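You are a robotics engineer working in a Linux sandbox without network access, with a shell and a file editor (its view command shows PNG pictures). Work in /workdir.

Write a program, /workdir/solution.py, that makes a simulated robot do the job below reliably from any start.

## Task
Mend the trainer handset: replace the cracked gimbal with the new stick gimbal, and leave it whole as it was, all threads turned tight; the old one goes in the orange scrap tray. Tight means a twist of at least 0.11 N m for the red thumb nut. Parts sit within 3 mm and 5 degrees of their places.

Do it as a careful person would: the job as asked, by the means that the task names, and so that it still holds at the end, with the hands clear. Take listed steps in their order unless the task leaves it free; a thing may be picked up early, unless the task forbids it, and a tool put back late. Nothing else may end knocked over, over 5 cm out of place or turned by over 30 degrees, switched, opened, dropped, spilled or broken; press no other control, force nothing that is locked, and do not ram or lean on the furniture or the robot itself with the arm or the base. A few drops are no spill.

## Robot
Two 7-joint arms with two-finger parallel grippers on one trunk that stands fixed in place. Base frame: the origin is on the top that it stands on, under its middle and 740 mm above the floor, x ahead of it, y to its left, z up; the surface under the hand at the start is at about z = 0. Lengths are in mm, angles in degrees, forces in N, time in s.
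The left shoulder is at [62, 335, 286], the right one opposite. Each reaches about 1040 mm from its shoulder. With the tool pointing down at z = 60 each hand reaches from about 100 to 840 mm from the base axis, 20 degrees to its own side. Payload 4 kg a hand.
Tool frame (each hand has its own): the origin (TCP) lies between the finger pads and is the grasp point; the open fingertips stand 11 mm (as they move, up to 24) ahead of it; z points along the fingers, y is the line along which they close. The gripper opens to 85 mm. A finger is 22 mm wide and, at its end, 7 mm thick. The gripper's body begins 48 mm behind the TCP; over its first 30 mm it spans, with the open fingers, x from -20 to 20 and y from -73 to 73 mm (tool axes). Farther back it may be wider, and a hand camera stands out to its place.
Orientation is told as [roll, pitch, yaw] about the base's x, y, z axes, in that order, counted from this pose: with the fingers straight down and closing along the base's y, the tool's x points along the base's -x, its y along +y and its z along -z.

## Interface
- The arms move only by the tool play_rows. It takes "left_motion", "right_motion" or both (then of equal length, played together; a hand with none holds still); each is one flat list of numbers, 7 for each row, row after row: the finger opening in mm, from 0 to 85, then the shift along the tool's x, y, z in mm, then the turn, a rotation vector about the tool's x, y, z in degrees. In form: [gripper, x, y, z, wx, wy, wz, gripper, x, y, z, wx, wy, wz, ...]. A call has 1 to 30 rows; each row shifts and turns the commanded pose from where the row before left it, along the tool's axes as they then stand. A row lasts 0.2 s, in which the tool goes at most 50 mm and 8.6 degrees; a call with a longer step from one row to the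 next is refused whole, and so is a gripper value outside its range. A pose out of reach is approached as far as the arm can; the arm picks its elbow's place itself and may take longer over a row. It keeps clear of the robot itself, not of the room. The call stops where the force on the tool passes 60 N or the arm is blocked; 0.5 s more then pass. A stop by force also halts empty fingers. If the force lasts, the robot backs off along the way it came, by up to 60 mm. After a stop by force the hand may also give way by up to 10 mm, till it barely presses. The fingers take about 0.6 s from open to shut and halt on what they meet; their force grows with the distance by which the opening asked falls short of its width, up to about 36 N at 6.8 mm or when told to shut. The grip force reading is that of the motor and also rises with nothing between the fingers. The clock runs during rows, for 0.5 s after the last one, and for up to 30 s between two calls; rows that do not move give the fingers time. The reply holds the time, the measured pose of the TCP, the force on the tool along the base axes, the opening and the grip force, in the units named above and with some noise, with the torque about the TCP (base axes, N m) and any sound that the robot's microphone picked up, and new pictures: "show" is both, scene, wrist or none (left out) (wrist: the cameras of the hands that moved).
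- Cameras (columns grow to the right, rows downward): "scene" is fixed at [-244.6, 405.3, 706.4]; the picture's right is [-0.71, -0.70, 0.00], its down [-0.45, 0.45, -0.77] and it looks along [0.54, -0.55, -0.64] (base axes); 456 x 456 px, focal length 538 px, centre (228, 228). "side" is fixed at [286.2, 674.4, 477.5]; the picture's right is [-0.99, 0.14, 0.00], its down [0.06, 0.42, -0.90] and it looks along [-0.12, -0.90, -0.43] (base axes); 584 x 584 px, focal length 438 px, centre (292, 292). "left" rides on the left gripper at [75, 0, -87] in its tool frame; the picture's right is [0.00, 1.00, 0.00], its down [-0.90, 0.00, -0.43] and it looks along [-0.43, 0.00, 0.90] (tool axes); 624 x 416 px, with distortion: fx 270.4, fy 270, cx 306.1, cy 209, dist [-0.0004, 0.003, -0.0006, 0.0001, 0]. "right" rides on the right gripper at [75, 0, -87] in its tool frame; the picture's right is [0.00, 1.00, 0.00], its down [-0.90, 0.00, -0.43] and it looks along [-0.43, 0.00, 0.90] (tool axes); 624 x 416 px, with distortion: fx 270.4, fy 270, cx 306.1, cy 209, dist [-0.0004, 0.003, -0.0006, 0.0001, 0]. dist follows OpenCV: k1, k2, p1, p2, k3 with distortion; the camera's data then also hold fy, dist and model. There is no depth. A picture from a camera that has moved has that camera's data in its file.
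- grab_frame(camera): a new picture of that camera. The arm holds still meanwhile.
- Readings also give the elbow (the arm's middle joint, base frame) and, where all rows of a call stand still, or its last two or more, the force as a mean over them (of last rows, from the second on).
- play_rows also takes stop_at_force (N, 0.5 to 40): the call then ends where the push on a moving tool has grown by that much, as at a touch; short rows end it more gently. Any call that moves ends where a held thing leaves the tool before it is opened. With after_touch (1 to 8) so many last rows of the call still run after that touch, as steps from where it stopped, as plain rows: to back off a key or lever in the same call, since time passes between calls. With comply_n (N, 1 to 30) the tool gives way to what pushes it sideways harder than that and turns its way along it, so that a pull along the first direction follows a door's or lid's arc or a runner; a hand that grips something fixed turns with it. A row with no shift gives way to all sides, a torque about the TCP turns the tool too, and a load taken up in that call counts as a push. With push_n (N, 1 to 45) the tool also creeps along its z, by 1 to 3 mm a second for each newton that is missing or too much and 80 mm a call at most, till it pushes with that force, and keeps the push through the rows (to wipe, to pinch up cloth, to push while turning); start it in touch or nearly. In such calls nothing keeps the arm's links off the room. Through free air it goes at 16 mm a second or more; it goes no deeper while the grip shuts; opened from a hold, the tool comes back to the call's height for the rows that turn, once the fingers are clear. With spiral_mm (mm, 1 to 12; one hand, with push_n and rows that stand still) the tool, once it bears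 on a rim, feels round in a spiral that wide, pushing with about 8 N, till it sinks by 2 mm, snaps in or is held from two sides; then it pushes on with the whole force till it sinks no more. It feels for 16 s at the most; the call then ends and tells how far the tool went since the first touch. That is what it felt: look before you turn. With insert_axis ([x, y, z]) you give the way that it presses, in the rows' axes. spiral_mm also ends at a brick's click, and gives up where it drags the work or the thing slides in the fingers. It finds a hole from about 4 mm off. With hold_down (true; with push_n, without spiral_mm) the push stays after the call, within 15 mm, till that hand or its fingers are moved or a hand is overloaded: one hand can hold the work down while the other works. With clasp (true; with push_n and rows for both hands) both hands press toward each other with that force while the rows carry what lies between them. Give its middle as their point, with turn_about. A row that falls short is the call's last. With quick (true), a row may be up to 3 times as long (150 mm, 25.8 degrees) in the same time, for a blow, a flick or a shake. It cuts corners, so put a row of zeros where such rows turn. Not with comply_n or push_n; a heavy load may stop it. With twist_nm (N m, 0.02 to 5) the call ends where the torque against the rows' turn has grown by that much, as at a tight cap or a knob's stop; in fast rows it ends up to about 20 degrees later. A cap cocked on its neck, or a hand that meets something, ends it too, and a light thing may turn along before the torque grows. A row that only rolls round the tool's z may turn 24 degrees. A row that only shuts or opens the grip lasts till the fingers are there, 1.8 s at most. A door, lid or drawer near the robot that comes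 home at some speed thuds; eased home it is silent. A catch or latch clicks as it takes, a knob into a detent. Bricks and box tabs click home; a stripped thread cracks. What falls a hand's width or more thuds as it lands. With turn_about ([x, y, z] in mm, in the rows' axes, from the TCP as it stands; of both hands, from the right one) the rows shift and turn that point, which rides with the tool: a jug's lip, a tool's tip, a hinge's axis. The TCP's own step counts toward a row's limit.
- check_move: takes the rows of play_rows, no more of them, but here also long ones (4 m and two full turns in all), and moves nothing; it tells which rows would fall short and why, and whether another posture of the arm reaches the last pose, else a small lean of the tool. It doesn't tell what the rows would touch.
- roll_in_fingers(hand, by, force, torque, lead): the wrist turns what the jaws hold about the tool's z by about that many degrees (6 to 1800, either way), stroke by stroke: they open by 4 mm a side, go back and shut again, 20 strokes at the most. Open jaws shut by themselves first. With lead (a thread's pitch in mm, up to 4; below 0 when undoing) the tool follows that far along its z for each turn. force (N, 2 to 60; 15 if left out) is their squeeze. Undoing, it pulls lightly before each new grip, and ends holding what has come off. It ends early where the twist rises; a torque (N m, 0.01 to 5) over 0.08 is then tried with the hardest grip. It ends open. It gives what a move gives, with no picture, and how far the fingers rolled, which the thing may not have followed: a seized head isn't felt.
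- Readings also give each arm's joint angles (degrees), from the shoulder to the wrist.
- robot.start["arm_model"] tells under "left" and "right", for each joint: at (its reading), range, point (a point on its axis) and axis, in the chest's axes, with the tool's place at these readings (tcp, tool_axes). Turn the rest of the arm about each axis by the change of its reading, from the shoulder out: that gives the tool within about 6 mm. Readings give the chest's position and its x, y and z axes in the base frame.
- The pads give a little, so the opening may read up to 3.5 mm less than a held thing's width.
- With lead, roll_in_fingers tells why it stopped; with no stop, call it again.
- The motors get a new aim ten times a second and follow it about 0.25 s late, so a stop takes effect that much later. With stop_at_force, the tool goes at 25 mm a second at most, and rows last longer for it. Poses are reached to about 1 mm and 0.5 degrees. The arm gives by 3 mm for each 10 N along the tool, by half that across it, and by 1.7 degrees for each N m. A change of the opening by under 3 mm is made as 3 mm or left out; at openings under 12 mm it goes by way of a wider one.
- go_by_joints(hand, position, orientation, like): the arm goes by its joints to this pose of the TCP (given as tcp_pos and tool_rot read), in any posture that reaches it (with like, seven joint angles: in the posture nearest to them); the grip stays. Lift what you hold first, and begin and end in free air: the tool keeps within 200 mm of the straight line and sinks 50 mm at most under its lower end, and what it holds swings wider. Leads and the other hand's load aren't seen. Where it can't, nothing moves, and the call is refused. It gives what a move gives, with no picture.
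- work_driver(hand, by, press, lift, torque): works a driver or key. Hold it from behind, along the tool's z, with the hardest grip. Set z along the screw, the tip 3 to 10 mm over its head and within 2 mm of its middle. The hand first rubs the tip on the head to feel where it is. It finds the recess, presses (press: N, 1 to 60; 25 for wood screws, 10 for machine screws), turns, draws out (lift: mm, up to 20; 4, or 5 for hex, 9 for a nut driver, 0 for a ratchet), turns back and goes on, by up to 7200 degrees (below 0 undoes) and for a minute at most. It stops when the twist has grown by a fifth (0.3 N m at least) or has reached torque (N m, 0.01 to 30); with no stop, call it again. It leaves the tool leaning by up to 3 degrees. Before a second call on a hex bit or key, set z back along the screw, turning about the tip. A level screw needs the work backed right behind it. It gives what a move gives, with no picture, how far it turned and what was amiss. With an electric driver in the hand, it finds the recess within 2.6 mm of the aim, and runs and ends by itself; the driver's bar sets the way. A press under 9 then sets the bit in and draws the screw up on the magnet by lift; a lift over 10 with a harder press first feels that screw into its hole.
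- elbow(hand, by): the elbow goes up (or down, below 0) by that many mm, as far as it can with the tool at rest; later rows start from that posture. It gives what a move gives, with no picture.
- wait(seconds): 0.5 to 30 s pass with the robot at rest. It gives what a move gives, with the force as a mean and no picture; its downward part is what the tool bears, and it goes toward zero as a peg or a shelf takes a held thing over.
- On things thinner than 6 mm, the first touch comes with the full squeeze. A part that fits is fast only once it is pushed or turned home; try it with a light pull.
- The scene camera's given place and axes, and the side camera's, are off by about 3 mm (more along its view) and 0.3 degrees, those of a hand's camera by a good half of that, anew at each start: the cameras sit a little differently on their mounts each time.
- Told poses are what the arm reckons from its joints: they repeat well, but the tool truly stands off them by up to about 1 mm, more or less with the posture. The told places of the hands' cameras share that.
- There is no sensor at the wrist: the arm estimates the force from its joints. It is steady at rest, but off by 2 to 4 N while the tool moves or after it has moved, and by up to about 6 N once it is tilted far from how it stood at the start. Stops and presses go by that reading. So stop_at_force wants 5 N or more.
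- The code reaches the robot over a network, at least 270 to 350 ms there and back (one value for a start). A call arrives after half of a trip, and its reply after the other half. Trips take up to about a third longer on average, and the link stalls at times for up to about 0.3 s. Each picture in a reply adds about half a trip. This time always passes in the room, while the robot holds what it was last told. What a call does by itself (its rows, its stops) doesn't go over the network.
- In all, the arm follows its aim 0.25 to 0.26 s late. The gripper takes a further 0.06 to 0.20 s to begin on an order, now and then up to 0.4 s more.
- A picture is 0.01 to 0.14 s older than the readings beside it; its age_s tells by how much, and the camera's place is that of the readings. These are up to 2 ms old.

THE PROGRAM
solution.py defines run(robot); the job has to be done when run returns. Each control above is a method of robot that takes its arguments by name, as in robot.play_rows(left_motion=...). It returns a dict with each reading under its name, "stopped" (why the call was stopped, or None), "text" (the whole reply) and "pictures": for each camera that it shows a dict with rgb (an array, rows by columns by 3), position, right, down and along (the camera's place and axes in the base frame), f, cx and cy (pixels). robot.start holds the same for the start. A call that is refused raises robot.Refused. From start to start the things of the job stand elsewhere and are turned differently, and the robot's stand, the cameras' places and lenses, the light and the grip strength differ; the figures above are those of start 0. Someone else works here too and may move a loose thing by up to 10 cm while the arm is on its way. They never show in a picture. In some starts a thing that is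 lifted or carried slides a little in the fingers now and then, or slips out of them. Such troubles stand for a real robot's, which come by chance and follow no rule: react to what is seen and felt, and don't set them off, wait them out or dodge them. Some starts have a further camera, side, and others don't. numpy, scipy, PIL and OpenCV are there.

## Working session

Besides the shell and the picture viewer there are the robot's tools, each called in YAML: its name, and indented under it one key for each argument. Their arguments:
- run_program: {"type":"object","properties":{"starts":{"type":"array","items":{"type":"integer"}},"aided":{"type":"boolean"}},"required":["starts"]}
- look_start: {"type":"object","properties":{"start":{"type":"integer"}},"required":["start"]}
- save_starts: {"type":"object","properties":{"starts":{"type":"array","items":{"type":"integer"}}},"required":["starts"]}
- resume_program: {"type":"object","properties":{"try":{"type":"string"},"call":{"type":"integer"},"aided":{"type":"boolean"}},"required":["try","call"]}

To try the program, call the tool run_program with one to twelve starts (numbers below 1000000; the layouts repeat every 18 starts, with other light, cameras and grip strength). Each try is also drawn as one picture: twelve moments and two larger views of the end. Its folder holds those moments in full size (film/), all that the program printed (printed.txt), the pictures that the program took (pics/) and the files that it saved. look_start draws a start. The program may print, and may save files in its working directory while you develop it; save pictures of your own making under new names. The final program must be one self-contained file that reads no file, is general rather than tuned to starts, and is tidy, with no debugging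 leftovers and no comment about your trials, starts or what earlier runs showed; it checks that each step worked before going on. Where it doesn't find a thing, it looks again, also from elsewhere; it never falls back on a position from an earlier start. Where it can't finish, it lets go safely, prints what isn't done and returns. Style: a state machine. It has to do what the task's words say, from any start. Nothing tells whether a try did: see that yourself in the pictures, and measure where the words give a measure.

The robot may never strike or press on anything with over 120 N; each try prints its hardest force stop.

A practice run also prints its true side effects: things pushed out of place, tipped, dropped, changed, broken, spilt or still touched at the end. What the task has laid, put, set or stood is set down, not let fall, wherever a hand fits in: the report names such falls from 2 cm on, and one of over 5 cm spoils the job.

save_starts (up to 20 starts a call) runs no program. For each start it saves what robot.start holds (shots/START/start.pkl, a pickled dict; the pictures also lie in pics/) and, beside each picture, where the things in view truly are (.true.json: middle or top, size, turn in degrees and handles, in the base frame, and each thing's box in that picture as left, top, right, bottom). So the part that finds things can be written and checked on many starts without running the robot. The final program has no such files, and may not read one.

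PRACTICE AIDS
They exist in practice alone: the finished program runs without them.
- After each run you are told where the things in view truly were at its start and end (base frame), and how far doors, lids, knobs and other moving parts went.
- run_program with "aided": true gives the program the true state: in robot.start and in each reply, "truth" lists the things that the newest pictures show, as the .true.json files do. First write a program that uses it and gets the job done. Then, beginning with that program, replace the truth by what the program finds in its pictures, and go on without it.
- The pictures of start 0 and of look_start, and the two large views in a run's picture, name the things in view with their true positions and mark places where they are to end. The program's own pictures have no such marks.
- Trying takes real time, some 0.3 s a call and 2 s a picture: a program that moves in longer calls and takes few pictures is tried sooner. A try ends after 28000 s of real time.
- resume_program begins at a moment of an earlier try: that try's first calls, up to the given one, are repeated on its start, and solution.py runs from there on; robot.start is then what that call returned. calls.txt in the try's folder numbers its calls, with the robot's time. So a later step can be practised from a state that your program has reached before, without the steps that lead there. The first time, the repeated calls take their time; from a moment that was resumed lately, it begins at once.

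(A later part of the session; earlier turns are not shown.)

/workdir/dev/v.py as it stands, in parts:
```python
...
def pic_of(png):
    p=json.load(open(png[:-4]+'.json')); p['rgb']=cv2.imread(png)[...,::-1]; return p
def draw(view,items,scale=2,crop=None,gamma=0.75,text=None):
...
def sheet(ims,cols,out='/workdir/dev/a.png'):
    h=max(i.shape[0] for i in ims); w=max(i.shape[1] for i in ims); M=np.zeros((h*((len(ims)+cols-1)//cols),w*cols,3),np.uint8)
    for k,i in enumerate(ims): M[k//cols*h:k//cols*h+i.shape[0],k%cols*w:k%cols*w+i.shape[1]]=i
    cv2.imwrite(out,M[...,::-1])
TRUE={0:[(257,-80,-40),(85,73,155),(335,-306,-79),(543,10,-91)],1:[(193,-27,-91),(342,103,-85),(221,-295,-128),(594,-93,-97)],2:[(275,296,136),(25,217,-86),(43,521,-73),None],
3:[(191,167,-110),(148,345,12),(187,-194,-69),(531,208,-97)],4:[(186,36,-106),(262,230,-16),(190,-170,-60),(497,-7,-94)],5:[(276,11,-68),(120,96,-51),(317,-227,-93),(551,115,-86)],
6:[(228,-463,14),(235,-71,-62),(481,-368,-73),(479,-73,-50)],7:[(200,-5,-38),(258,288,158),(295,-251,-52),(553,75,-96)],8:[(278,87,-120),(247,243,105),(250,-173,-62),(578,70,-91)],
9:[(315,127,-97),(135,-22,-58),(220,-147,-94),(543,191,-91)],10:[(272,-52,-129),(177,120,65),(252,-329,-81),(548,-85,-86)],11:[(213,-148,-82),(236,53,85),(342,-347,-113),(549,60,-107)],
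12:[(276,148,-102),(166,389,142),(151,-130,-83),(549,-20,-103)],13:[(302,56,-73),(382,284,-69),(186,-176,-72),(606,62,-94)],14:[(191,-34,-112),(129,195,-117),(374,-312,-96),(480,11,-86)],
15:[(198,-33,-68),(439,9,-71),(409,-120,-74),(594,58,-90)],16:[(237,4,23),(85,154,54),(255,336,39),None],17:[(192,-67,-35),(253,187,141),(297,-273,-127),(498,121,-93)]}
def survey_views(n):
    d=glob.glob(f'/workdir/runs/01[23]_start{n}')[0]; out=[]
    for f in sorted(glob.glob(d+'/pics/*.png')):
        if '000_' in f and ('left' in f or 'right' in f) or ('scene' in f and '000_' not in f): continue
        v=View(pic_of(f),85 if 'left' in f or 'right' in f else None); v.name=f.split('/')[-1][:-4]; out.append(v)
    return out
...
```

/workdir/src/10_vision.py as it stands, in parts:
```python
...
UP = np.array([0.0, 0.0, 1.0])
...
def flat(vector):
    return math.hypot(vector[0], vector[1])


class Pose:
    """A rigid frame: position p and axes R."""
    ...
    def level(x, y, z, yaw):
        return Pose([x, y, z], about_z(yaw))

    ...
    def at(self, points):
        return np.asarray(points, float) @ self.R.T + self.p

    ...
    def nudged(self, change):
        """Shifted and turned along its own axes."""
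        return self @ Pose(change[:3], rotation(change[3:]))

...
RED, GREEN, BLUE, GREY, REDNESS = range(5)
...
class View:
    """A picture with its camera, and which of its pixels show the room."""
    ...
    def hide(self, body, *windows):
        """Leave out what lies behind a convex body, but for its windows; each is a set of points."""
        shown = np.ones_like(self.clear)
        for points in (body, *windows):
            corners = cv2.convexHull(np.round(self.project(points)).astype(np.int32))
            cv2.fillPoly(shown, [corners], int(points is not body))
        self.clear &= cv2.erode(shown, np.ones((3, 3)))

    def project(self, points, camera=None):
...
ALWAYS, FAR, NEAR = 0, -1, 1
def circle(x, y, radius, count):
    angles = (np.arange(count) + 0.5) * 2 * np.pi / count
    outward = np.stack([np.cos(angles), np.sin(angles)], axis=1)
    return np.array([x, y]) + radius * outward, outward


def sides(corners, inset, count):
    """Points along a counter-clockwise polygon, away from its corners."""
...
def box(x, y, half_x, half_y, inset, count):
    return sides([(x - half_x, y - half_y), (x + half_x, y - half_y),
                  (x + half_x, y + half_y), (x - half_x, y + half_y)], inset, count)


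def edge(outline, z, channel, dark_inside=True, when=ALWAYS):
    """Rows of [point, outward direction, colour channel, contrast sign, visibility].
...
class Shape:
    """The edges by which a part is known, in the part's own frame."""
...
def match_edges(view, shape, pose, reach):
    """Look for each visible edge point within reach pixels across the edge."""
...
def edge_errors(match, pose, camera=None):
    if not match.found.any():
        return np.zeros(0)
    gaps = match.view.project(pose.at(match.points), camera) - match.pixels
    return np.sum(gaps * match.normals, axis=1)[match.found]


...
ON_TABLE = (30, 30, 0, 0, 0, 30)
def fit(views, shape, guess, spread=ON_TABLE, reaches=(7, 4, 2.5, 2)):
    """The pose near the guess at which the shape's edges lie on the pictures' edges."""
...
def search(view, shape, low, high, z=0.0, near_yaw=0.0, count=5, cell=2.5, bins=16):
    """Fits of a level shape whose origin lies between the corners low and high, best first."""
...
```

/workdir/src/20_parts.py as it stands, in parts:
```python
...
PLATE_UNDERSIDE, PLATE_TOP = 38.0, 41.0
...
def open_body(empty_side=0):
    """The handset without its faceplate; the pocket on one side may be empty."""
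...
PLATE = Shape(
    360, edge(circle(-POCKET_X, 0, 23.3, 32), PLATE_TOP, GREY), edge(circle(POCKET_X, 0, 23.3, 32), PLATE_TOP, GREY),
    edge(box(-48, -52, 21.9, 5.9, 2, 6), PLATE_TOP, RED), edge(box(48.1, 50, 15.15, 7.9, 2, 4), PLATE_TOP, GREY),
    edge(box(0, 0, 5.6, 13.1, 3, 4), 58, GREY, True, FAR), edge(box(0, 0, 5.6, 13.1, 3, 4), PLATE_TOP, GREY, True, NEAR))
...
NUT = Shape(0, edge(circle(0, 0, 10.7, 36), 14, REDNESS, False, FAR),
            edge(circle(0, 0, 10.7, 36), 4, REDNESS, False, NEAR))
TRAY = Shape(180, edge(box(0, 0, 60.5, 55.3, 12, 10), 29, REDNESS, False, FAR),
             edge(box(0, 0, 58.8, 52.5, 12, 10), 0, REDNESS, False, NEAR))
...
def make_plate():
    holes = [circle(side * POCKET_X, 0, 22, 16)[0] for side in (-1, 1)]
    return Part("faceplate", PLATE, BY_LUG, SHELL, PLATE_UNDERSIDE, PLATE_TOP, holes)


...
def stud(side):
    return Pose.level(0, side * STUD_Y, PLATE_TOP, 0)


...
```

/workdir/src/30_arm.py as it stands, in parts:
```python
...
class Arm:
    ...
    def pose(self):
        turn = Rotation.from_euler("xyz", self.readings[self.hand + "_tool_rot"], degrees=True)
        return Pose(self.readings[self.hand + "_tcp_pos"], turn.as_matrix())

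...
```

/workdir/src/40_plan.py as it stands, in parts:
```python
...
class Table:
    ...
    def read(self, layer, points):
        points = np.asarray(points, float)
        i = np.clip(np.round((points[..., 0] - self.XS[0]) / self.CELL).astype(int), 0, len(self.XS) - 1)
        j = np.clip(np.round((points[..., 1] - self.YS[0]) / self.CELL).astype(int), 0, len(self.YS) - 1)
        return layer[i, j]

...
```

```bash
cd /workdir; ls runs/014_start0/pics | head -20 | tr '\n' ' '; echo; grep -n -B7 '!! the scrap tray' runs/014_start13/log.txt | head -9| cut -c1-150; sed -n 655,790p runs/014_start13/log.txt | grep -v '\[12\]' | cut -c1-200
```

```text
000_left.json 000_left.png 000_right.json 000_right.png 000_scene.json 000_scene.png 000_side.json 000_side.png 005_left.json 005_left.png 007_left.json 007_left.png 010_right.json 010_right.png 012_right.json 012_right.png 015_right.json 015_right.png 018_right.json 018_right.png 
543- 581.7 c299  look_past_load
544- 581.7 c300   look left
545- 581.7 c300      TRUE cracked gimbal [185.0, -177.0, 63.0] y-73.0 t0
546- 581.7 c300   fit GIMBAL <184.6 -176.6 36.8 y-72.7> d [0.3 0.  0.3] [-0.1  0.1 -0.9] score 0.75 seen 0.78
547- 581.7 c300  fit TRAY <186.1 -176.7 0.0 y-72.6> d [-0.   0.3  0. ] [ 0.   0.  -0.1] score 0.46 seen 0.60
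548- 581.7 c300  spot scrap tray (.) [ 185.8 -176.8    0. ] 140.00
549- 581.7 c300  spot -> False
550: 581.7 c300  !! the scrap tray is not where it was
 673.5 c354    fit GIMBAL <381.2 283.8 0.0 y20.6> d [-0.2 -1.7  0. ] [ 0.   0.  -0.1] score 0.97 seen 1.00
 681.6 c359    look left
 681.6 c359    fit GIMBAL <381.5 283.8 0.0 y20.6> d [ 0.3 -0.   0. ] [ 0.  0. -0.] score 0.94 seen 1.00
 693.0 c368   . play l 1  [381.7, 283.6, 32.9] [-0.2, -0.3, 110.7] F [-2.4, 0.7, -0.4] M -0.04 w 48.0 j3 -1 j7 59  
 693.0 c369   look left
 693.0 c369      TRUE stick gimbal [382.0, 283.0, 26.0] y-69.0 t0
 693.0 c369   fit GIMBAL <381.2 283.8 -0.7 y20.7> d [-0.5  0.2  0. ] [ 0.  0. -0.] score 0.92 seen 0.78
 693.0 c369 fetch -> (18.89,left,<0.0 0.0 33.6 y90.0>,<312.2 9.7 14.0 y18.2>)
 693.0 c369 insert handset <47.0 0.0 14.0 y90.0> 8.00
 693.0 c369  bring_over handset <47.0 0.0 14.0 y90.0> 12.00
 693.0 c369   carry <312.2 9.7 14.0 y18.2>
 694.9 c370    . play l 3  [381.1, 283.3, 48.0] [-0.2, -0.2, 110.7] F [-0.7, 1.2, -1.5] M -0.05 w 48.0 j3 -1 j7 59  
 697.3 c371    . play l 17  [354.5, 174.9, 101.5] [0.0, -0.1, 109.8] F [-2.1, 0.3, 0.0] M 0.02 w 0.8 j3 1 j7 43 STOP stopped in row 9 (left hand): the held thing left the tool; the commanded pose is n
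 697.3 c371    !! the left hand was stopped: stopped in row 9 (left hand): the held thing left the tool; the commanded pose is now the measured one
 697.3 c371   !! the left hand was stopped: stopped in row 9 (left hand): the held thing left the tool; the commanded pose is now the measured one
 697.3 c371  !! the left hand was stopped: stopped in row 9 (left hand): the held thing left the tool; the commanded pose is now the measured one
 697.3 c371 recover
 698.3 c372  . play l 1  [354.4, 175.0, 101.4] [0.1, 0.0, 109.8] F [-2.3, 0.7, -0.1] M 0.02 w 0.0 j3 1 j7 43  
 699.7 c373  . play l 1  [354.4, 175.1, 101.4] [0.1, 0.0, 109.8] F [-2.3, 0.7, -0.1] M 0.01 w 12.0 j3 1 j7 43  
 700.9 c374  . play l 2  [354.4, 174.5, 150.8] [0.0, 0.1, 109.8] F [-2.8, 0.2, -1.2] M -0.04 w 12.0 j3 0 j7 43  
 700.9 c374  seek new gimbal
 700.9 c374   travel left <441.0 110.0 370.0 y150.0>
 700.9 c374    stow right
 704.2 c375    . go_b l 0  [441.0, 109.5, 370.5] [-0.1, 0.2, 150.0] F [-0.2, 0.6, -1.2] M -0.13 w 12.0 j3 1 j7 0  
 704.2 c376   look left
 704.2 c376      TRUE stick gimbal [354.0, 208.0, 26.0] y-48.0 t0
 704.2 c376   spot new gimbal (.)
 704.2 c376   spot -> True
 704.2 c376 ===== FIT_NEW real 1063
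 704.2 c376 fetch new gimbal . . (left) left
 704.2 c376  plan -> (32.31,left,<0.0 0.0 33.6 y180.0>,<312.2 9.7 14.0 y-71.8>)
 704.2 c376  pick_up new gimbal (32.31,left,<0.0 0.0 33.6 y180.0>,<312.2 9.7 14.0 y-71.8>)
 704.2 c376   approach left new gimbal <0.0 0.0 33.6 y180.0>
 704.2 c376    travel left <352.5 208.0 150.0 y-138.3>
 704.2 c376     stow right
 709.7 c377     . go_b l 0  [352.4, 207.9, 149.5] [-0.1, 0.0, -138.4] F [-0.3, 0.6, -0.2] M -0.05 w 12.0 j3 1 j7 -64  
 711.1 c378    . play l 1  [352.6, 207.7, 149.7] [-0.1, 0.0, -138.4] F [-0.2, 0.6, -0.1] M -0.07 w 62.8 j3 1 j7 -64  
 711.1 c379    look left
 711.1 c379    fit GIMBAL <353.2 207.8 0.0 y41.9> d [ 0.3 -0.7  0. ] [0.  0.  0.2] score 1.00 seen 1.00
 719.2 c384    look left
 719.2 c384    fit GIMBAL <353.3 208.0 0.0 y41.8> d [0.2 0.1 0. ] [ 0.   0.  -0.1] score 0.94 seen 1.00
 730.4 c393   . play l 1  [353.6, 208.1, 33.9] [0.0, 0.0, -138.4] F [-1.1, 0.7, -0.6] M -0.18 w 48.0 j3 1 j7 -62  
 730.4 c394   look left
 730.4 c394   fit GIMBAL <353.4 208.5 0.3 y41.9> d [0.1 0.5 0. ] [0.  0.  0.3] score 0.93 seen 0.81
 730.4 c394 fetch -> (32.31,left,<0.0 0.0 33.6 y180.0>,<312.2 9.7 14.0 y-71.8>)
 730.4 c394 insert handset <47.0 0.0 14.0 y0.0> 8.00
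 730.4 c394  bring_over handset <47.0 0.0 14.0 y0.0> 12.00
 730.4 c394   carry <312.2 9.7 14.0 y-71.8>
 732.9 c395    . play l 12  [353.8, 208.3, 71.7] [0.0, 0.1, -138.4] F [-2.1, 0.4, -0.8] M -0.03 w 13.2 j3 2 j7 -62 STOP stopped in row 7 (left hand): the held thing left the tool; the commanded pose i
 732.9 c395    !! the left hand was stopped: stopped in row 7 (left hand): the held thing left the tool; the commanded pose is now the measured one
 732.9 c395   !! the left hand was stopped: stopped in row 7 (left hand): the held thing left the tool; the commanded pose is now the measured one
 732.9 c395  !! the left hand was stopped: stopped in row 7 (left hand): the held thing left the tool; the commanded pose is now the measured one
 732.9 c395 recover
 734.0 c396  . play l 1  [353.6, 208.5, 71.8] [0.0, 0.0, -138.4] F [-1.1, 0.8, -0.1] M -0.03 w 9.6 j3 2 j7 -62  
 735.2 c397  . play l 1  [353.6, 208.5, 71.7] [0.0, 0.0, -138.4] F [-1.1, 0.7, -0.3] M -0.02 w 21.6 j3 2 j7 -62  
 736.6 c398  . play l 3  [353.2, 208.5, 150.6] [0.1, 0.1, -138.4] F [-0.5, -1.2, -1.1] M -0.04 w 21.6 j3 2 j7 -63  
 736.6 c398  seek new gimbal
 736.6 c398   travel left <441.0 110.0 370.0 y150.0>
 736.6 c398    stow right
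 740.8 c399    . go_b l 0  [441.0, 109.8, 370.3] [0.0, 0.0, 149.9] F [-3.1, -0.3, -0.7] M 0.12 w 21.6 j3 -2 j7 -0  
 740.8 c400   look left
 740.8 c400      TRUE stick gimbal [358.0, 212.0, 26.0] y-29.0 t0
 740.8 c400   spot new gimbal (.)
 740.8 c400   spot -> True
 740.8 c400 ===== FIT_NEW real 1102
 740.8 c400 fetch new gimbal . . (left) left
 740.8 c400  plan -> (28.80,left,<0.0 0.0 33.6 y0.0>,<312.2 9.7 14.0 y108.2>)
 740.8 c400  pick_up new gimbal (28.80,left,<0.0 0.0 33.6 y0.0>,<312.2 9.7 14.0 y108.2>)
 740.8 c400   approach left new gimbal <0.0 0.0 33.6 y0.0>
 740.8 c400    travel left <356.5 212.5 150.0 y62.2>
 740.8 c400     stow right
 747.8 c401     . go_b l 0  [356.8, 212.5, 150.1] [0.2, -0.1, 62.3] F [-1.8, 0.0, 0.4] M -0.03 w 21.6 j3 -3 j7 95  
 749.2 c402    . play l 1  [356.2, 212.2, 150.2] [0.2, -0.1, 62.3] F [-0.2, -0.2, -0.1] M -0.03 w 61.9 j3 -3 j7 95  
 749.2 c403    look left
 749.2 c403    fit GIMBAL <357.3 212.2 0.0 y61.7> d [ 0.2 -0.9  0. ] [ 0.   0.  -0.5] score 1.00 seen 1.00
 757.6 c408    look left
 757.6 c408    fit GIMBAL <357.2 211.9 0.0 y61.3> d [-0.4 -0.1  0. ] [ 0.   0.  -0.4] score 0.94 seen 1.00
 768.8 c417   . play l 1  [356.9, 211.4, 34.1] [-0.2, -0.4, 61.4] F [-1.2, -0.8, 0.2] M -0.13 w 48.0 j3 -1 j7 94  
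 768.8 c418   look left
 768.8 c418   fit GIMBAL <356.9 211.6 0.5 y61.3> d [-0.1  0.3 -0. ] [ 0.  -0.  -0.1] score 0.92 seen 0.78
 768.8 c418 fetch -> (28.80,left,<0.0 0.0 33.6 y0.0>,<312.2 9.7 14.0 y108.2>)
 768.8 c418 insert handset <47.0 0.0 14.0 y180.0> 8.00
 768.8 c418  bring_over handset <47.0 0.0 14.0 y180.0> 12.00
 768.8 c418   carry <312.2 9.7 14.0 y108.2>
 770.7 c419    . play l 3  [356.7, 211.3, 47.8] [-0.3, -0.4, 61.4] F [-0.3, 1.7, -1.4] M -0.14 w 48.0 j3 -1 j7 94  
 774.1 c420    . play l 13  [312.9, 10.3, 101.4] [0.0, 0.4, 108.2] F [-1.9, 1.6, 0.9] M 0.0 w 48.0 j3 10 j7 28  
 774.1 c420   look_past_load
 774.1 c421    look left
 774.1 c421       TRUE stick gimbal [313.0, 11.0, 94.0] y18.0 t1
 774.1 c421    fit GIMBAL <312.4 10.7 67.5 y108.2> d [ 0.9  0.1 -0.3] [ 0.4 -0.1  0. ] score 0.87 seen 0.78
 774.1 c421   fit BODY <297.5 54.2 0.0 y-72.0> d [ 0.2 -0.1  0. ] [ 0.   0.  -0.2] score 0.50 seen 0.23
 774.1 c421   spot handset (.) [297.6  54.3   0. ] 140.00
 774.1 c421   spot -> False
 774.1 c421   !! the handset is not where it was
 774.1 c421  !! the handset is not where it was
 774.1 c421 recover
 775.9 c422  . play l 1  [313.1, 10.2, 102.2] [0.1, 0.4, 108.1] F [-1.0, 0.2, 0.6] M 0.01 w 48.0 j3 10 j7 28  
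 775.9 c422  park [313.1  10.2 102.2]
 775.9 c422   plan -> (35.15,left,<0.0 0.0 33.6 y0.0>,<430.0 205.0 -0.0 y141.1>)
 775.9 c422   set_down <430.0 205.0 -0.0 y141.1>
```

```bash
cd /workdir; cat runs/014_start0/pics/015_right.json; cat >> dev/v.py <<'EOF'
def logged(run,call):
    """(View without mask opening, hand pose, opening) of the look that was call number `call` in a logged try."""
    import re
    d=glob.glob(f'/workdir/runs/{run}')[0]; looks=[]; last={}; mount={}
    for line in open(d+'/log.txt'):
        m=re.match(r'\s*[\d.]+ c(\d+) +\. \w+ (\w) \d+ .*?(\[[^\]]*,[^\]]*\]) (\[[^\]]*,[^\]]*\]) F .* w ([\d.-]+)',line)
        if m: last[m[2]]=(Pose(eval(m[3]),Rotation.from_euler('xyz',eval(m[4]),degrees=True).as_matrix()),float(m[5]))
        m=re.search(r'calibrate (\[.*?\])',line)
        if m: mount[looks[-1][1]]=np.array(eval(m[1]))
        m=re.match(r'\s*[\d.]+ c(\d+) +look (\w+)\s*$',line)
        if m: looks.append((int(m[1]),m[2],*last.get(m[2][0],(None,85))))
    files=[f for f in sorted(glob.glob(d+'/pics/*.png'),key=lambda f:int(f.split('/')[-1].split('_')[0])) if '/000_' not in f]
    k=[l[0] for l in looks].index(call); _,h,pose,w=looks[k]
    return View(pic_of(files[k]),w,mount.get(h,np.zeros(6))),pose,w
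EOF
grep -n -B5 '!!' runs/014_start5/log.txt | grep -E 'fit|look ' | cut -c1-150 | awk '!s[$0]++' | sed -n '1,3p;11,30p'
python - <<'EOF'
exec(open('/workdir/dev/v.py').read())
ims=[]
v,p,w=logged('014_start0',145); ims.append(draw(v,[(PLATE,Pose.level(256.1,-83.9,0,-38.8))],1))
v,p,w=logged('014_start0',126); ims.append(draw(v,[(NUT,Pose.level(489.2,-290.3,0,0))],3,(202,60,410,200)))
v,p,w=logged('014_start13',300); ims.append(draw(v,[(TRAY,Pose.level(186.1,-176.7,0,-72.6))],1))
v,p,w=logged('014_start13',421); ims.append(draw(v,[(open_body(1),Pose.level(297.5,54.2,0,-72))],1))
sheet(ims,2)
EOF
```

```text
{"position": [259.4, -154.1, 261.8], "right": [-0.9994, -0.0349, -0.0022], "down": [-0.0324, 0.9016, 0.4313], "along": [-0.013, 0.4311, -0.9022], "f": 270.4, "cx": 306.1, "cy": 209.0, "fy": 270.0, "dist": [-0.0004, 0.003, -0.0006, 0.0001, 0], "model": "radial", "age_s": 0.019}102- 107.5 c45   fit PLATE <277.3 10.7 0.0 y-68.0> d [0.4 0.5 0. ] [ 0.   0.  -0.1] score 0.62 seen 0.28
164- 166.7 c78   fit PLATE <278.0 10.4 0.0 y-67.5> d [0.5 0.6 0. ] [0.  0.  0.1] score 0.62 seen 0.28
243- 244.1 c120   fit PLATE <280.1 10.6 0.0 y-66.7> d [0.5 0.9 0. ] [0.  0.  0.3] score 0.65 seen 0.30
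941- 947.1 c503    fit PLATE <250.7 249.8 -38.0 y-51.7> d [0. 0. 0.] [0. 0. 0.] score 0.00 seen 0.70
988- 982.2 c526    fit PLATE <285.9 9.4 43.1 y-66.8 t0.6> d [-0.2  0.5  0.4] [-0.2  0.2 -0.1] score 0.91 seen 0.72
989- 982.2 c526   fit BODY <285.5 10.5 0.0 y-66.9> d [-1.1 -0.7  0. ] [0. 0. 0.] score 0.69 seen 0.32
1067-1051.4 c563    fit PLATE <287.0 9.1 40.6 y-66.5> d [ 0.  -0.7 -0.7] [-0.2 -0.  -0.1] score 0.91 seen 0.72
1068-1051.4 c563   fit BODY <285.6 10.6 0.0 y-67.0> d [-1.  -0.4  0. ] [ 0.   0.  -0.1] score 0.60 seen 0.33
1143-1120.2 c600    look right
1144-1120.2 c600    fit PLATE <286.2 9.4 43.1 y-66.7> d [-0.5  0.5  0.3] [-0.2 -0.   0.2] score 0.91 seen 0.72
1145-1120.2 c600   fit BODY <285.4 10.8 0.0 y-66.9> d [-1.6 -0.6  0. ] [0. 0. 0.] score 0.67 seen 0.32
1222-1189.8 c637    fit PLATE <287.3 10.0 41.5 y-66.6 t0.6> d [-0.5  0.3 -0. ] [ 0.3  0.2 -0. ] score 0.91 seen 0.72
1223-1189.8 c637   fit BODY <285.8 10.7 0.0 y-67.0> d [-1.1 -0.3  0. ] [ 0.   0.  -0.1] score 0.67 seen 0.33
1299-1258.7 c674    fit PLATE <285.8 9.3 43.4 y-66.9> d [-0.3  0.5  1.1] [-0.1  0.2 -0.1] score 0.91 seen 0.72
1300-1258.7 c674   fit BODY <285.4 10.4 0.0 y-66.9> d [-0.9 -0.8  0. ] [0.  0.  0.1] score 0.65 seen 0.32
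```

View /workdir/dev/a.png

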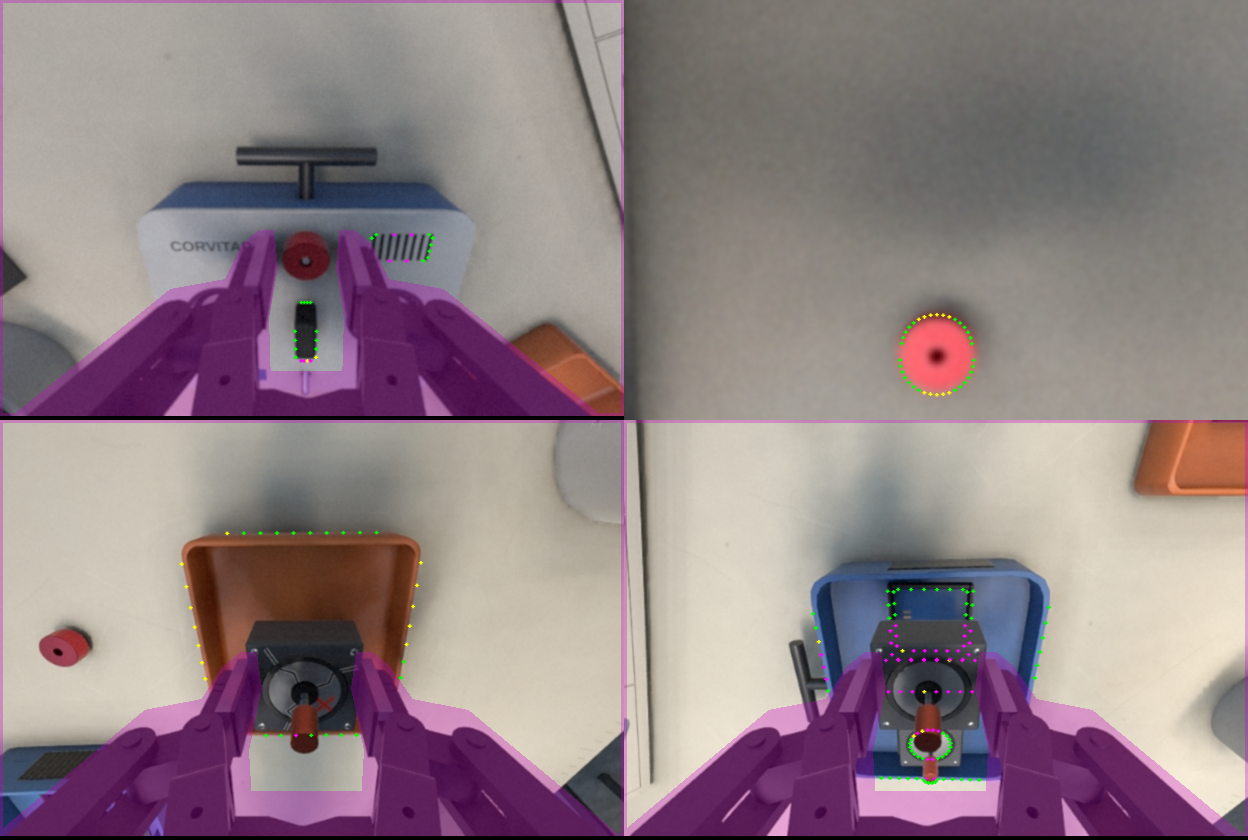

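```bash
cd /workdir; sed -n 930,946p runs/014_start5/log.txt | grep -v '\[12\]'| cut -c1-170;  grep -n 'fit NUT' runs/014_start*/log.txt | cut -c1-170
python - <<'EOF'
exec(open('/workdir/dev/v.py').read())
ims=[]
v,p,w=logged('014_start5',526); P=make_plate(); pp=Pose.level(285.9,9.4,43.1,-66.8); v.hide(pp.at(P.hull),*map(pp.at,P.windows)); ims.append(draw(v,[(open_body(),Pose.level(285.5,10.5,0,-66.9))],1.5))
v,p,w=logged('014_start5',503); ims.append(draw(v,[(PLATE,Pose.level(250.7,249.8,-38,-51.7))],1.5))
sheet(ims,2)
EOF
```

```text
 933.2 c495     . go_b r 0  [389.4, -305.5, 369.6] [-0.1, 0.0, 150.8] F [0.3, 0.5, 1.1] M 0.0 w 32.0 j3 -1 j7 -33  
 937.3 c496     . go_b r 0  [250.5, 249.5, 148.6] [0.0, 0.1, -141.6] F [0.4, -0.5, 2.1] M -0.06 w 32.0 j3 -1 j7 -34  
 938.4 c497    . play r 1  [251.1, 249.5, 150.2] [-0.2, 0.1, -141.6] F [0.3, -0.2, 1.5] M -0.11 w 32.0 j3 -1 j7 -34  
 938.4 c498    look right
 938.4 c498    fit PLATE <250.7 249.8 -38.0 y-51.7> d [-0.2  0.   0. ] [ 0.  0. -0.] score 1.00 seen 1.00
 947.1 c503    look right
 947.1 c503       TRUE handset faceplate [268.0, 326.0, 10.0] y-52.0 t0
 947.1 c503    fit PLATE <250.7 249.8 -38.0 y-51.7> d [0. 0. 0.] [0. 0. 0.] score 0.00 seen 0.70
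 947.1 c503    spot faceplate (.) [250.7 249.8 -38. ] 140.00
 947.1 c503    spot -> True
 947.1 c503    !! the faceplate has moved
 947.1 c503   !! the faceplate has moved
 947.1 c503  !! the faceplate has moved
runs/014_start0/log.txt:232: 265.4 c119  fit NUT <224.0 -123.3 52.1 y-39.7> d [ 0.6 -0.1  0. ] [0. 0. 0.] score 1.00 seen 0.69
runs/014_start0/log.txt:249: 281.8 c126   fit NUT <489.2 -290.3 0.0 y-95.2> d [ 0.2 -0.8  0. ] [ 0.   0.  -9.1] score 0.69 seen 1.00
runs/014_start13/log.txt:239: 265.4 c126  fit NUT <250.2 39.7 52.9 y-72.5> d [0.2 0.2 0. ] [0. 0. 0.] score 1.00 seen 0.61
runs/014_start13/log.txt:255: 279.3 c133   fit NUT <324.9 -124.3 0.0 y-76.7> d [-0.7  0.1  0. ] [ 0.   0.  -1.1] score 0.56 seen 1.00
runs/014_start13/log.txt:440: 493.4 c246  fit NUT <346.2 70.3 52.7 y-72.3> d [-0.4 -0.3  0. ] [-0.  0. -0.] score 1.00 seen 0.61
runs/014_start13/log.txt:456: 508.8 c253   fit NUT <414.9 -94.0 0.0 y-78.5> d [-1.   0.1  0. ] [0.  0.  1.7] score 0.61 seen 1.00
runs/014_start5/log.txt:455: 462.7 c235  fit NUT <236.4 -10.1 52.9 y-66.3> d [0.1 1.  0. ] [ 0. -0.  0.] score 1.00 seen 0.61
runs/014_start5/log.txt:471: 479.1 c242   fit NUT <475.3 -230.2 0.0 y-113.4> d [0.  0.4 0. ] [0.  0.  0.7] score 0.61 seen 1.00
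runs/014_start5/log.txt:654: 694.4 c352  fit NUT <332.5 31.7 52.1 y-67.0> d [-0.3  0.4  0. ] [ 0. -0.  0.] score 0.96 seen 0.69
runs/014_start5/log.txt:670: 710.6 c359   fit NUT <10.1 173.9 0.0 y-23.7> d [ 0.6 -0.9  0. ] [0.  0.  0.6] score 0.86 seen 1.00
```

View /workdir/dev/a.png

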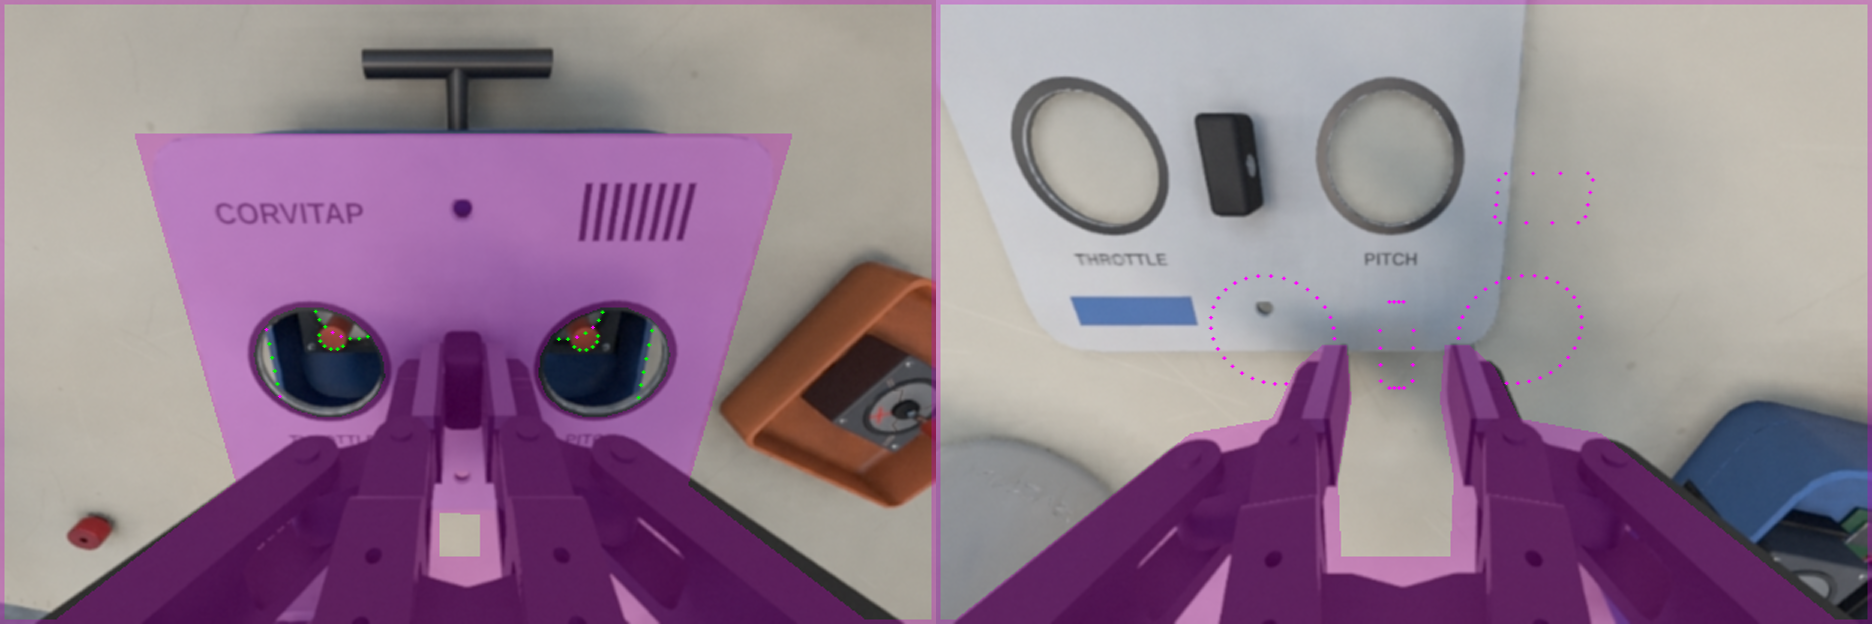

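```bash
cd /workdir; cat >> dev/v.py <<'EOF'
def fits_in_log(run,kind,minscore=0.3):
    import re
    out=[]; seen=set()
    for line in open(glob.glob(f'/workdir/runs/{run}')[0]+'/log.txt'):
        m=re.match(r'\s*[\d.]+ c(\d+) +fit (\w+) <([\d.-]+) ([\d.-]+) ([\d.-]+) y([\d.-]+).*score ([\d.]+)',line)
        if m and m[2]==kind and float(m[7])>minscore and m[1] not in seen: seen.add(m[1]); out.append((int(m[1]),Pose.level(*map(float,m.groups()[2:6]))))
    return out
def fit_dims(items,build,x0,spread=ON_TABLE,reaches=(4,3,2,2)):
    """items: (view, pose). Alternates pose fits and shape parameter fits."""
    x=np.array(x0,float); poses=[p for _,p in items]
    for reach in reaches:
        sh=build(x); poses=[fit([v],sh,p,spread,(reach,2)).pose for (v,_),p in zip(items,poses)]
        ms=[match_edges(v,sh,p,reach) for (v,_),p in zip(items,poses)]
        idx=[[int(np.argmin(np.abs(sh.points-q).sum(1))) for q in m.points] for m in ms]
        free=np.flatnonzero(spread); n=len(x)
        def err(y):
            s=build(y[:n]); out=[]
            for k,(m,i,p) in enumerate(zip(ms,idx,poses)):
                c=np.zeros(6); c[free]=y[n+k*len(free):n+(k+1)*len(free)]
                out.append(edge_errors(m._replace(points=s.points[i]),p.nudged(c)))
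            return np.concatenate(out+[0.05*y[n:],0.05*(y[:n]-x0)])
        r=least_squares(err,np.r_[x,np.zeros(len(items)*len(free))],loss='soft_l1',f_scale=0.5,max_nfev=8); x=r.x[:n]
    sh=build(x); fs=[fit([v],sh,p,spread) for (v,_),p in zip(items,poses)]
    print('dims',x,'rms',np.sqrt(np.mean(np.minimum(r.fun**2,4))).round(2),'scores',np.round([f.score for f in fs],2))
    return x,fs
EOF
cat > dev/d3.py <<'EOF'
exec(open('/workdir/dev/v.py').read())
items=[]
for run in ('014_start0','014_start5','014_start13'):
    L=[(c,p) for c,p in fits_in_log(run,'PLATE') if abs(p.p[2])<0.05 and c<360]
    for c,p in L[:9]+L[-5::2]: items.append((logged(run,c)[0],p))
def rows(s): return np.column_stack([s.points,s.outward,s.channel,s.sign,s.when])
def trap(a,b,c): return [(-a,-c),(a,-c),(b,c),(-b,c)]
def build(x): return Shape(360,rows(PLATE),edge(sides(trap(*x[:3]),22,12),0,RED,True,NEAR),edge(sides(trap(*x[3:6]),22,12),38,RED,False,NEAR))
x,fs=fit_dims(items,build,[87.6,83.5,69.8]*2)
sheet([draw(v,[(build(x),f.pose)],1) for (v,_),f in list(zip(items,fs))[1::4]],3)
EOF
time python dev/d3.py
```

```text
dims [87.7  83.62 70.19 87.5  83.47 69.92] rms 0.38 scores [1.   0.95 1.   1.   0.98 0.95 0.93 0.95 0.96 0.88 0.99 0.61 0.98 0.9  1.   0.9  0.97 0.92 0.85 0.8  0.98 0.92 0.92 0.91 1.   0.93 0.9  0.97 0.96 0.9  0.84 0.86 0.86 0.92 0.93 0.84]
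real	0m7.743s
user	0m9.497s
sys	0m0.140s
```

View /workdir/dev/a.png

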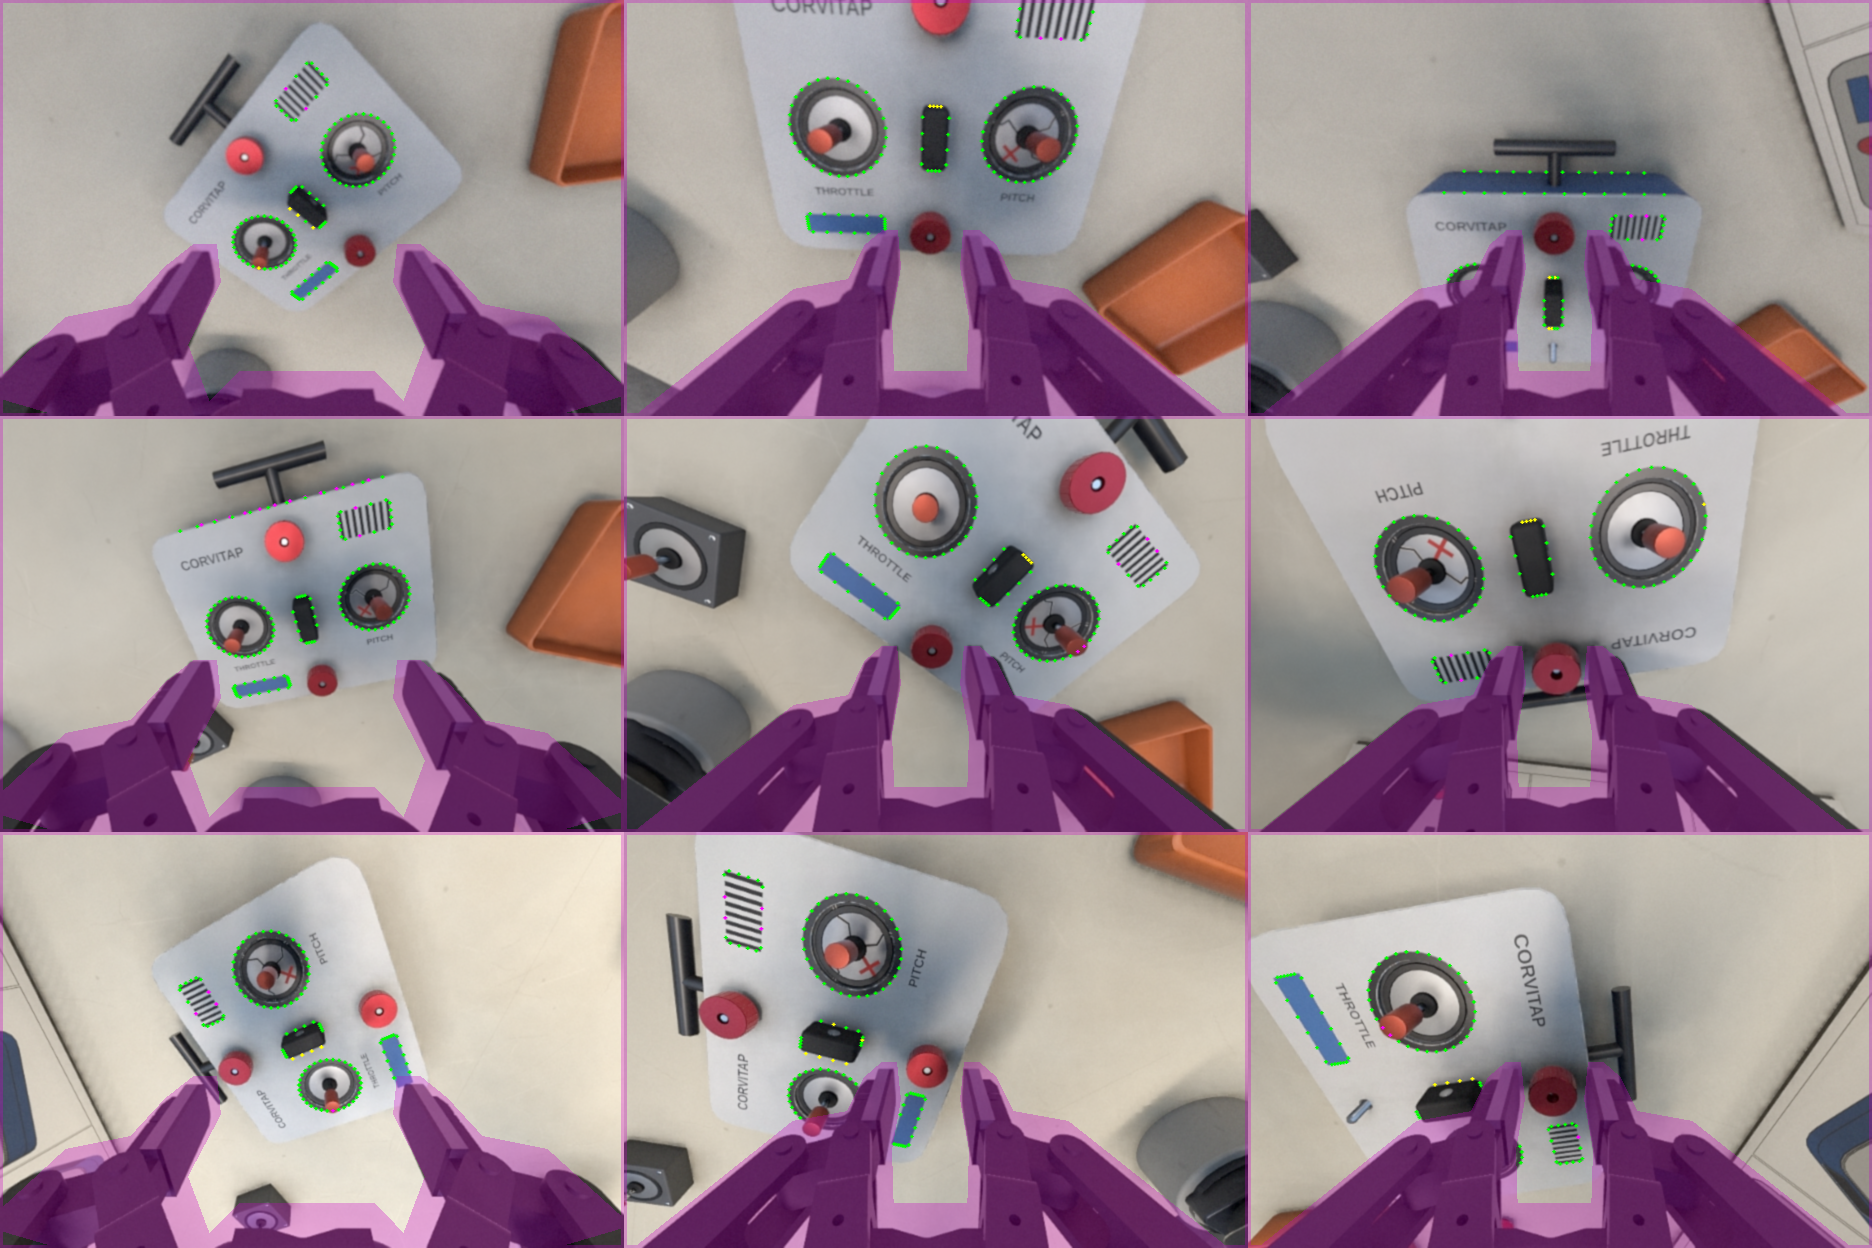

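```bash
cd /workdir; cat > dev/d4.py <<'EOF'
exec(open('/workdir/dev/v.py').read())
items=[]
for run in ('014_start0','014_start5','014_start13'):
    L=[(c,p) for c,p in fits_in_log(run,'PLATE') if abs(p.p[2])<0.05 and c<360]
    for c,p in L[:7]: items.append((logged(run,c)[0],p))
def build(x): return Shape(360, edge(circle(-x[0], 0, x[1], 32), PLATE_TOP, GREY), edge(circle(x[0], 0, x[1], 32), PLATE_TOP, GREY),
    edge(box(*x[2:6], 2, 6), PLATE_TOP, RED), edge(box(*x[6:10], 2, 4), PLATE_TOP, GREY),
    edge(box(0, 0, *x[10:12], 3, 4), 58, GREY, True, FAR), edge(box(0, 0, *x[12:14], 3, 4), PLATE_TOP, GREY, True, NEAR))
x,fs=fit_dims(items,build,[47,23.3,-48,-52,21.9,5.9,48.1,50,15.15,7.9,5.6,13.1,5.6,13.1])
nuts=[(v,f.pose@stud(s),f.pose,s) for (v,_),f in zip(items,fs) for s in (-1,1)]
nuts=[n for n in nuts if fit([n[0]],NUT,n[1]).seen>0.9]
def bn(x): return Shape(0, edge(circle(0, 0, x[0], 36), 14, REDNESS, False, FAR), edge(circle(0, 0, x[1], 36), x[2], REDNESS, False, NEAR), edge(circle(0,0,x[3],10),13.9,REDNESS,True))
for lab,sh in (('old',NUT),('new',None)):
    if sh is None: x,_=fit_dims([n[:2] for n in nuts],bn,[10.7,10.7,4,2.3]); sh=bn(x)
    out=[]
    for v,p,h,s in nuts:
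        f=fit([v],sh,p); d=f.pose.p-p.p; u=(p.p-v.camera.p); ang=np.degrees(np.arctan2(flat(u),-u[2])); u=u*[1,1,0]/flat(u)
        out.append([ang,d@u,d@np.cross(UP,u),*(h.R.T@d)[:2]*[1,s],f.score])
    out=np.array(sorted(out)); print(lab); print(out[::3]); print('mean',out.mean(0),'sd',out.std(0))
tb=[(logged(r,c)[0],p) for r in ('014_start0','014_start5','014_start13') for c,p in fits_in_log(r,'NUT')]
x2,f2=fit_dims(tb,bn,x)
ims=[]
for (v,_),f in list(zip(tb,f2))[:6]+[((n[0],0),fit([n[0]],bn(x),n[1])) for n in nuts[::7]][:6]:
    c=v.project(f.pose.at([[0,0,8]]))[0]; ims.append(draw(v,[(bn(x),f.pose)],4,(c[0]-36,c[1]-36,c[0]+36,c[1]+36)))
sheet(ims,6)
items=[(logged(r,c)[0],p) for r in ('014_start5','014_start13') for c,p in fits_in_log(r,'TRAY')]
for n in (0,5,13,8,9):
    for v in survey_views(n)[2:]:
        f=fit([v],TRAY,Pose.level(*TRUE[n][2][:2],0,TRUE[n][2][2]))
        if f.score>0.6: items.append((v,f.pose))
fit_dims(items,lambda x:Shape(180, edge(box(0, 0, *x[:2], 12, 10), x[2], REDNESS, False, FAR),edge(box(0, 0, *x[3:5], 12, 10), 0, REDNESS, False, NEAR)),[60.5,55.3,29,58.8,52.5])
EOF
time python dev/d4.py
```

```text
dims [ 47.03  23.33 -48.04 -52.04  21.91   5.91  48.    49.94  14.96   7.92   5.36  13.27   5.17  13.46] rms 0.27 scores [0.99 0.96 1.   1.   0.98 0.95 0.94 0.99 0.97 1.   0.98 0.99 0.94 0.92 0.99 0.96 0.98 0.98 0.97 0.93 0.92]
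old
[[ 7.25  0.13 -0.01  0.03 -0.13  1.  ]
 [ 8.68  0.42  0.15 -0.16 -0.42  1.  ]
 [15.29  0.65  0.05  0.64  0.07  0.75]
 [18.49  0.09 -0.08  0.12  0.    0.72]
 [20.75  0.46  0.    0.39  0.25  0.81]
 [22.37  0.09 -0.02  0.06  0.08  0.78]
 [24.98 -0.16  0.   -0.15 -0.06  0.89]
 [28.04  0.63  0.05 -0.32  0.55  0.61]
 [29.08  0.02 -0.08 -0.08  0.02  0.97]
 [29.54  0.01  0.07 -0.06  0.03  0.86]
 [32.3  -0.11  0.02 -0.06 -0.1   1.  ]
 [33.93 -0.18 -0.01  0.17 -0.06  0.97]
 [35.79 -0.31 -0.05 -0.   -0.31  1.  ]
 [43.95 -0.33 -0.07  0.27 -0.2   1.  ]]
mean [24.82  0.11 -0.02 -0.01  0.    0.88] sd [9.18 0.33 0.07 0.29 0.21 0.14]
dims [10.76 10.18  3.45  2.17] rms 0.46 scores [1.   0.7  1.   0.74 0.89 0.9  0.8  1.   0.78 1.   1.   0.98 0.72 0.78 1.   0.96 0.85 0.87 0.98 1.   0.91 0.83 1.   0.87 0.96 0.74 1.   0.98 0.91 1.   0.96 0.98 0.98 0.98 0.8  1.   0.93 0.96 0.96
 0.89]
new
[[ 7.25 -0.11  0.02 -0.04  0.1   0.98]
 [ 8.68  0.11  0.16  0.05 -0.19  1.  ]
 [15.29  0.28  0.07  0.27  0.08  0.89]
 [18.49 -0.08 -0.06 -0.02 -0.09  0.87]
 [20.75  0.05 -0.01  0.05  0.01  0.85]
 [22.37 -0.14 -0.02 -0.12 -0.07  0.85]
 [24.98 -0.32  0.05 -0.31 -0.08  0.96]
 [28.04  0.05  0.07 -0.08  0.01  0.74]
 [29.08 -0.26 -0.05 -0.06 -0.26  1.  ]
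 [29.54 -0.23  0.03 -0.09 -0.21  0.93]
 [32.3  -0.32  0.02 -0.19 -0.26  0.96]
 [33.93 -0.36 -0.08  0.32 -0.18  0.98]
 [35.79 -0.52 -0.02  0.05 -0.52  1.  ]
 [43.95 -0.48 -0.12  0.41 -0.28  0.89]]
mean [24.82 -0.16 -0.01  0.02 -0.13  0.92] sd [9.18 0.2  0.06 0.18 0.15 0.09]
dims [10.4   9.82  2.24  2.51] rms 0.53 scores [0.97 0.8  0.97 0.8  0.92 0.93 1.   0.83 1.   0.8 ]
dims [60.09 54.95 28.62 58.8  52.65] rms 0.33 scores [0.78 0.94 1.   0.77 1.   0.78 0.91 1.   1.   1.   0.74 1.   1.   1.   0.95 1.   1.   1.   1.   1.   1.   1.   0.98 1.   0.95 0.81]
real	0m16.526s
user	0m22.969s
sys	0m0.255s
```

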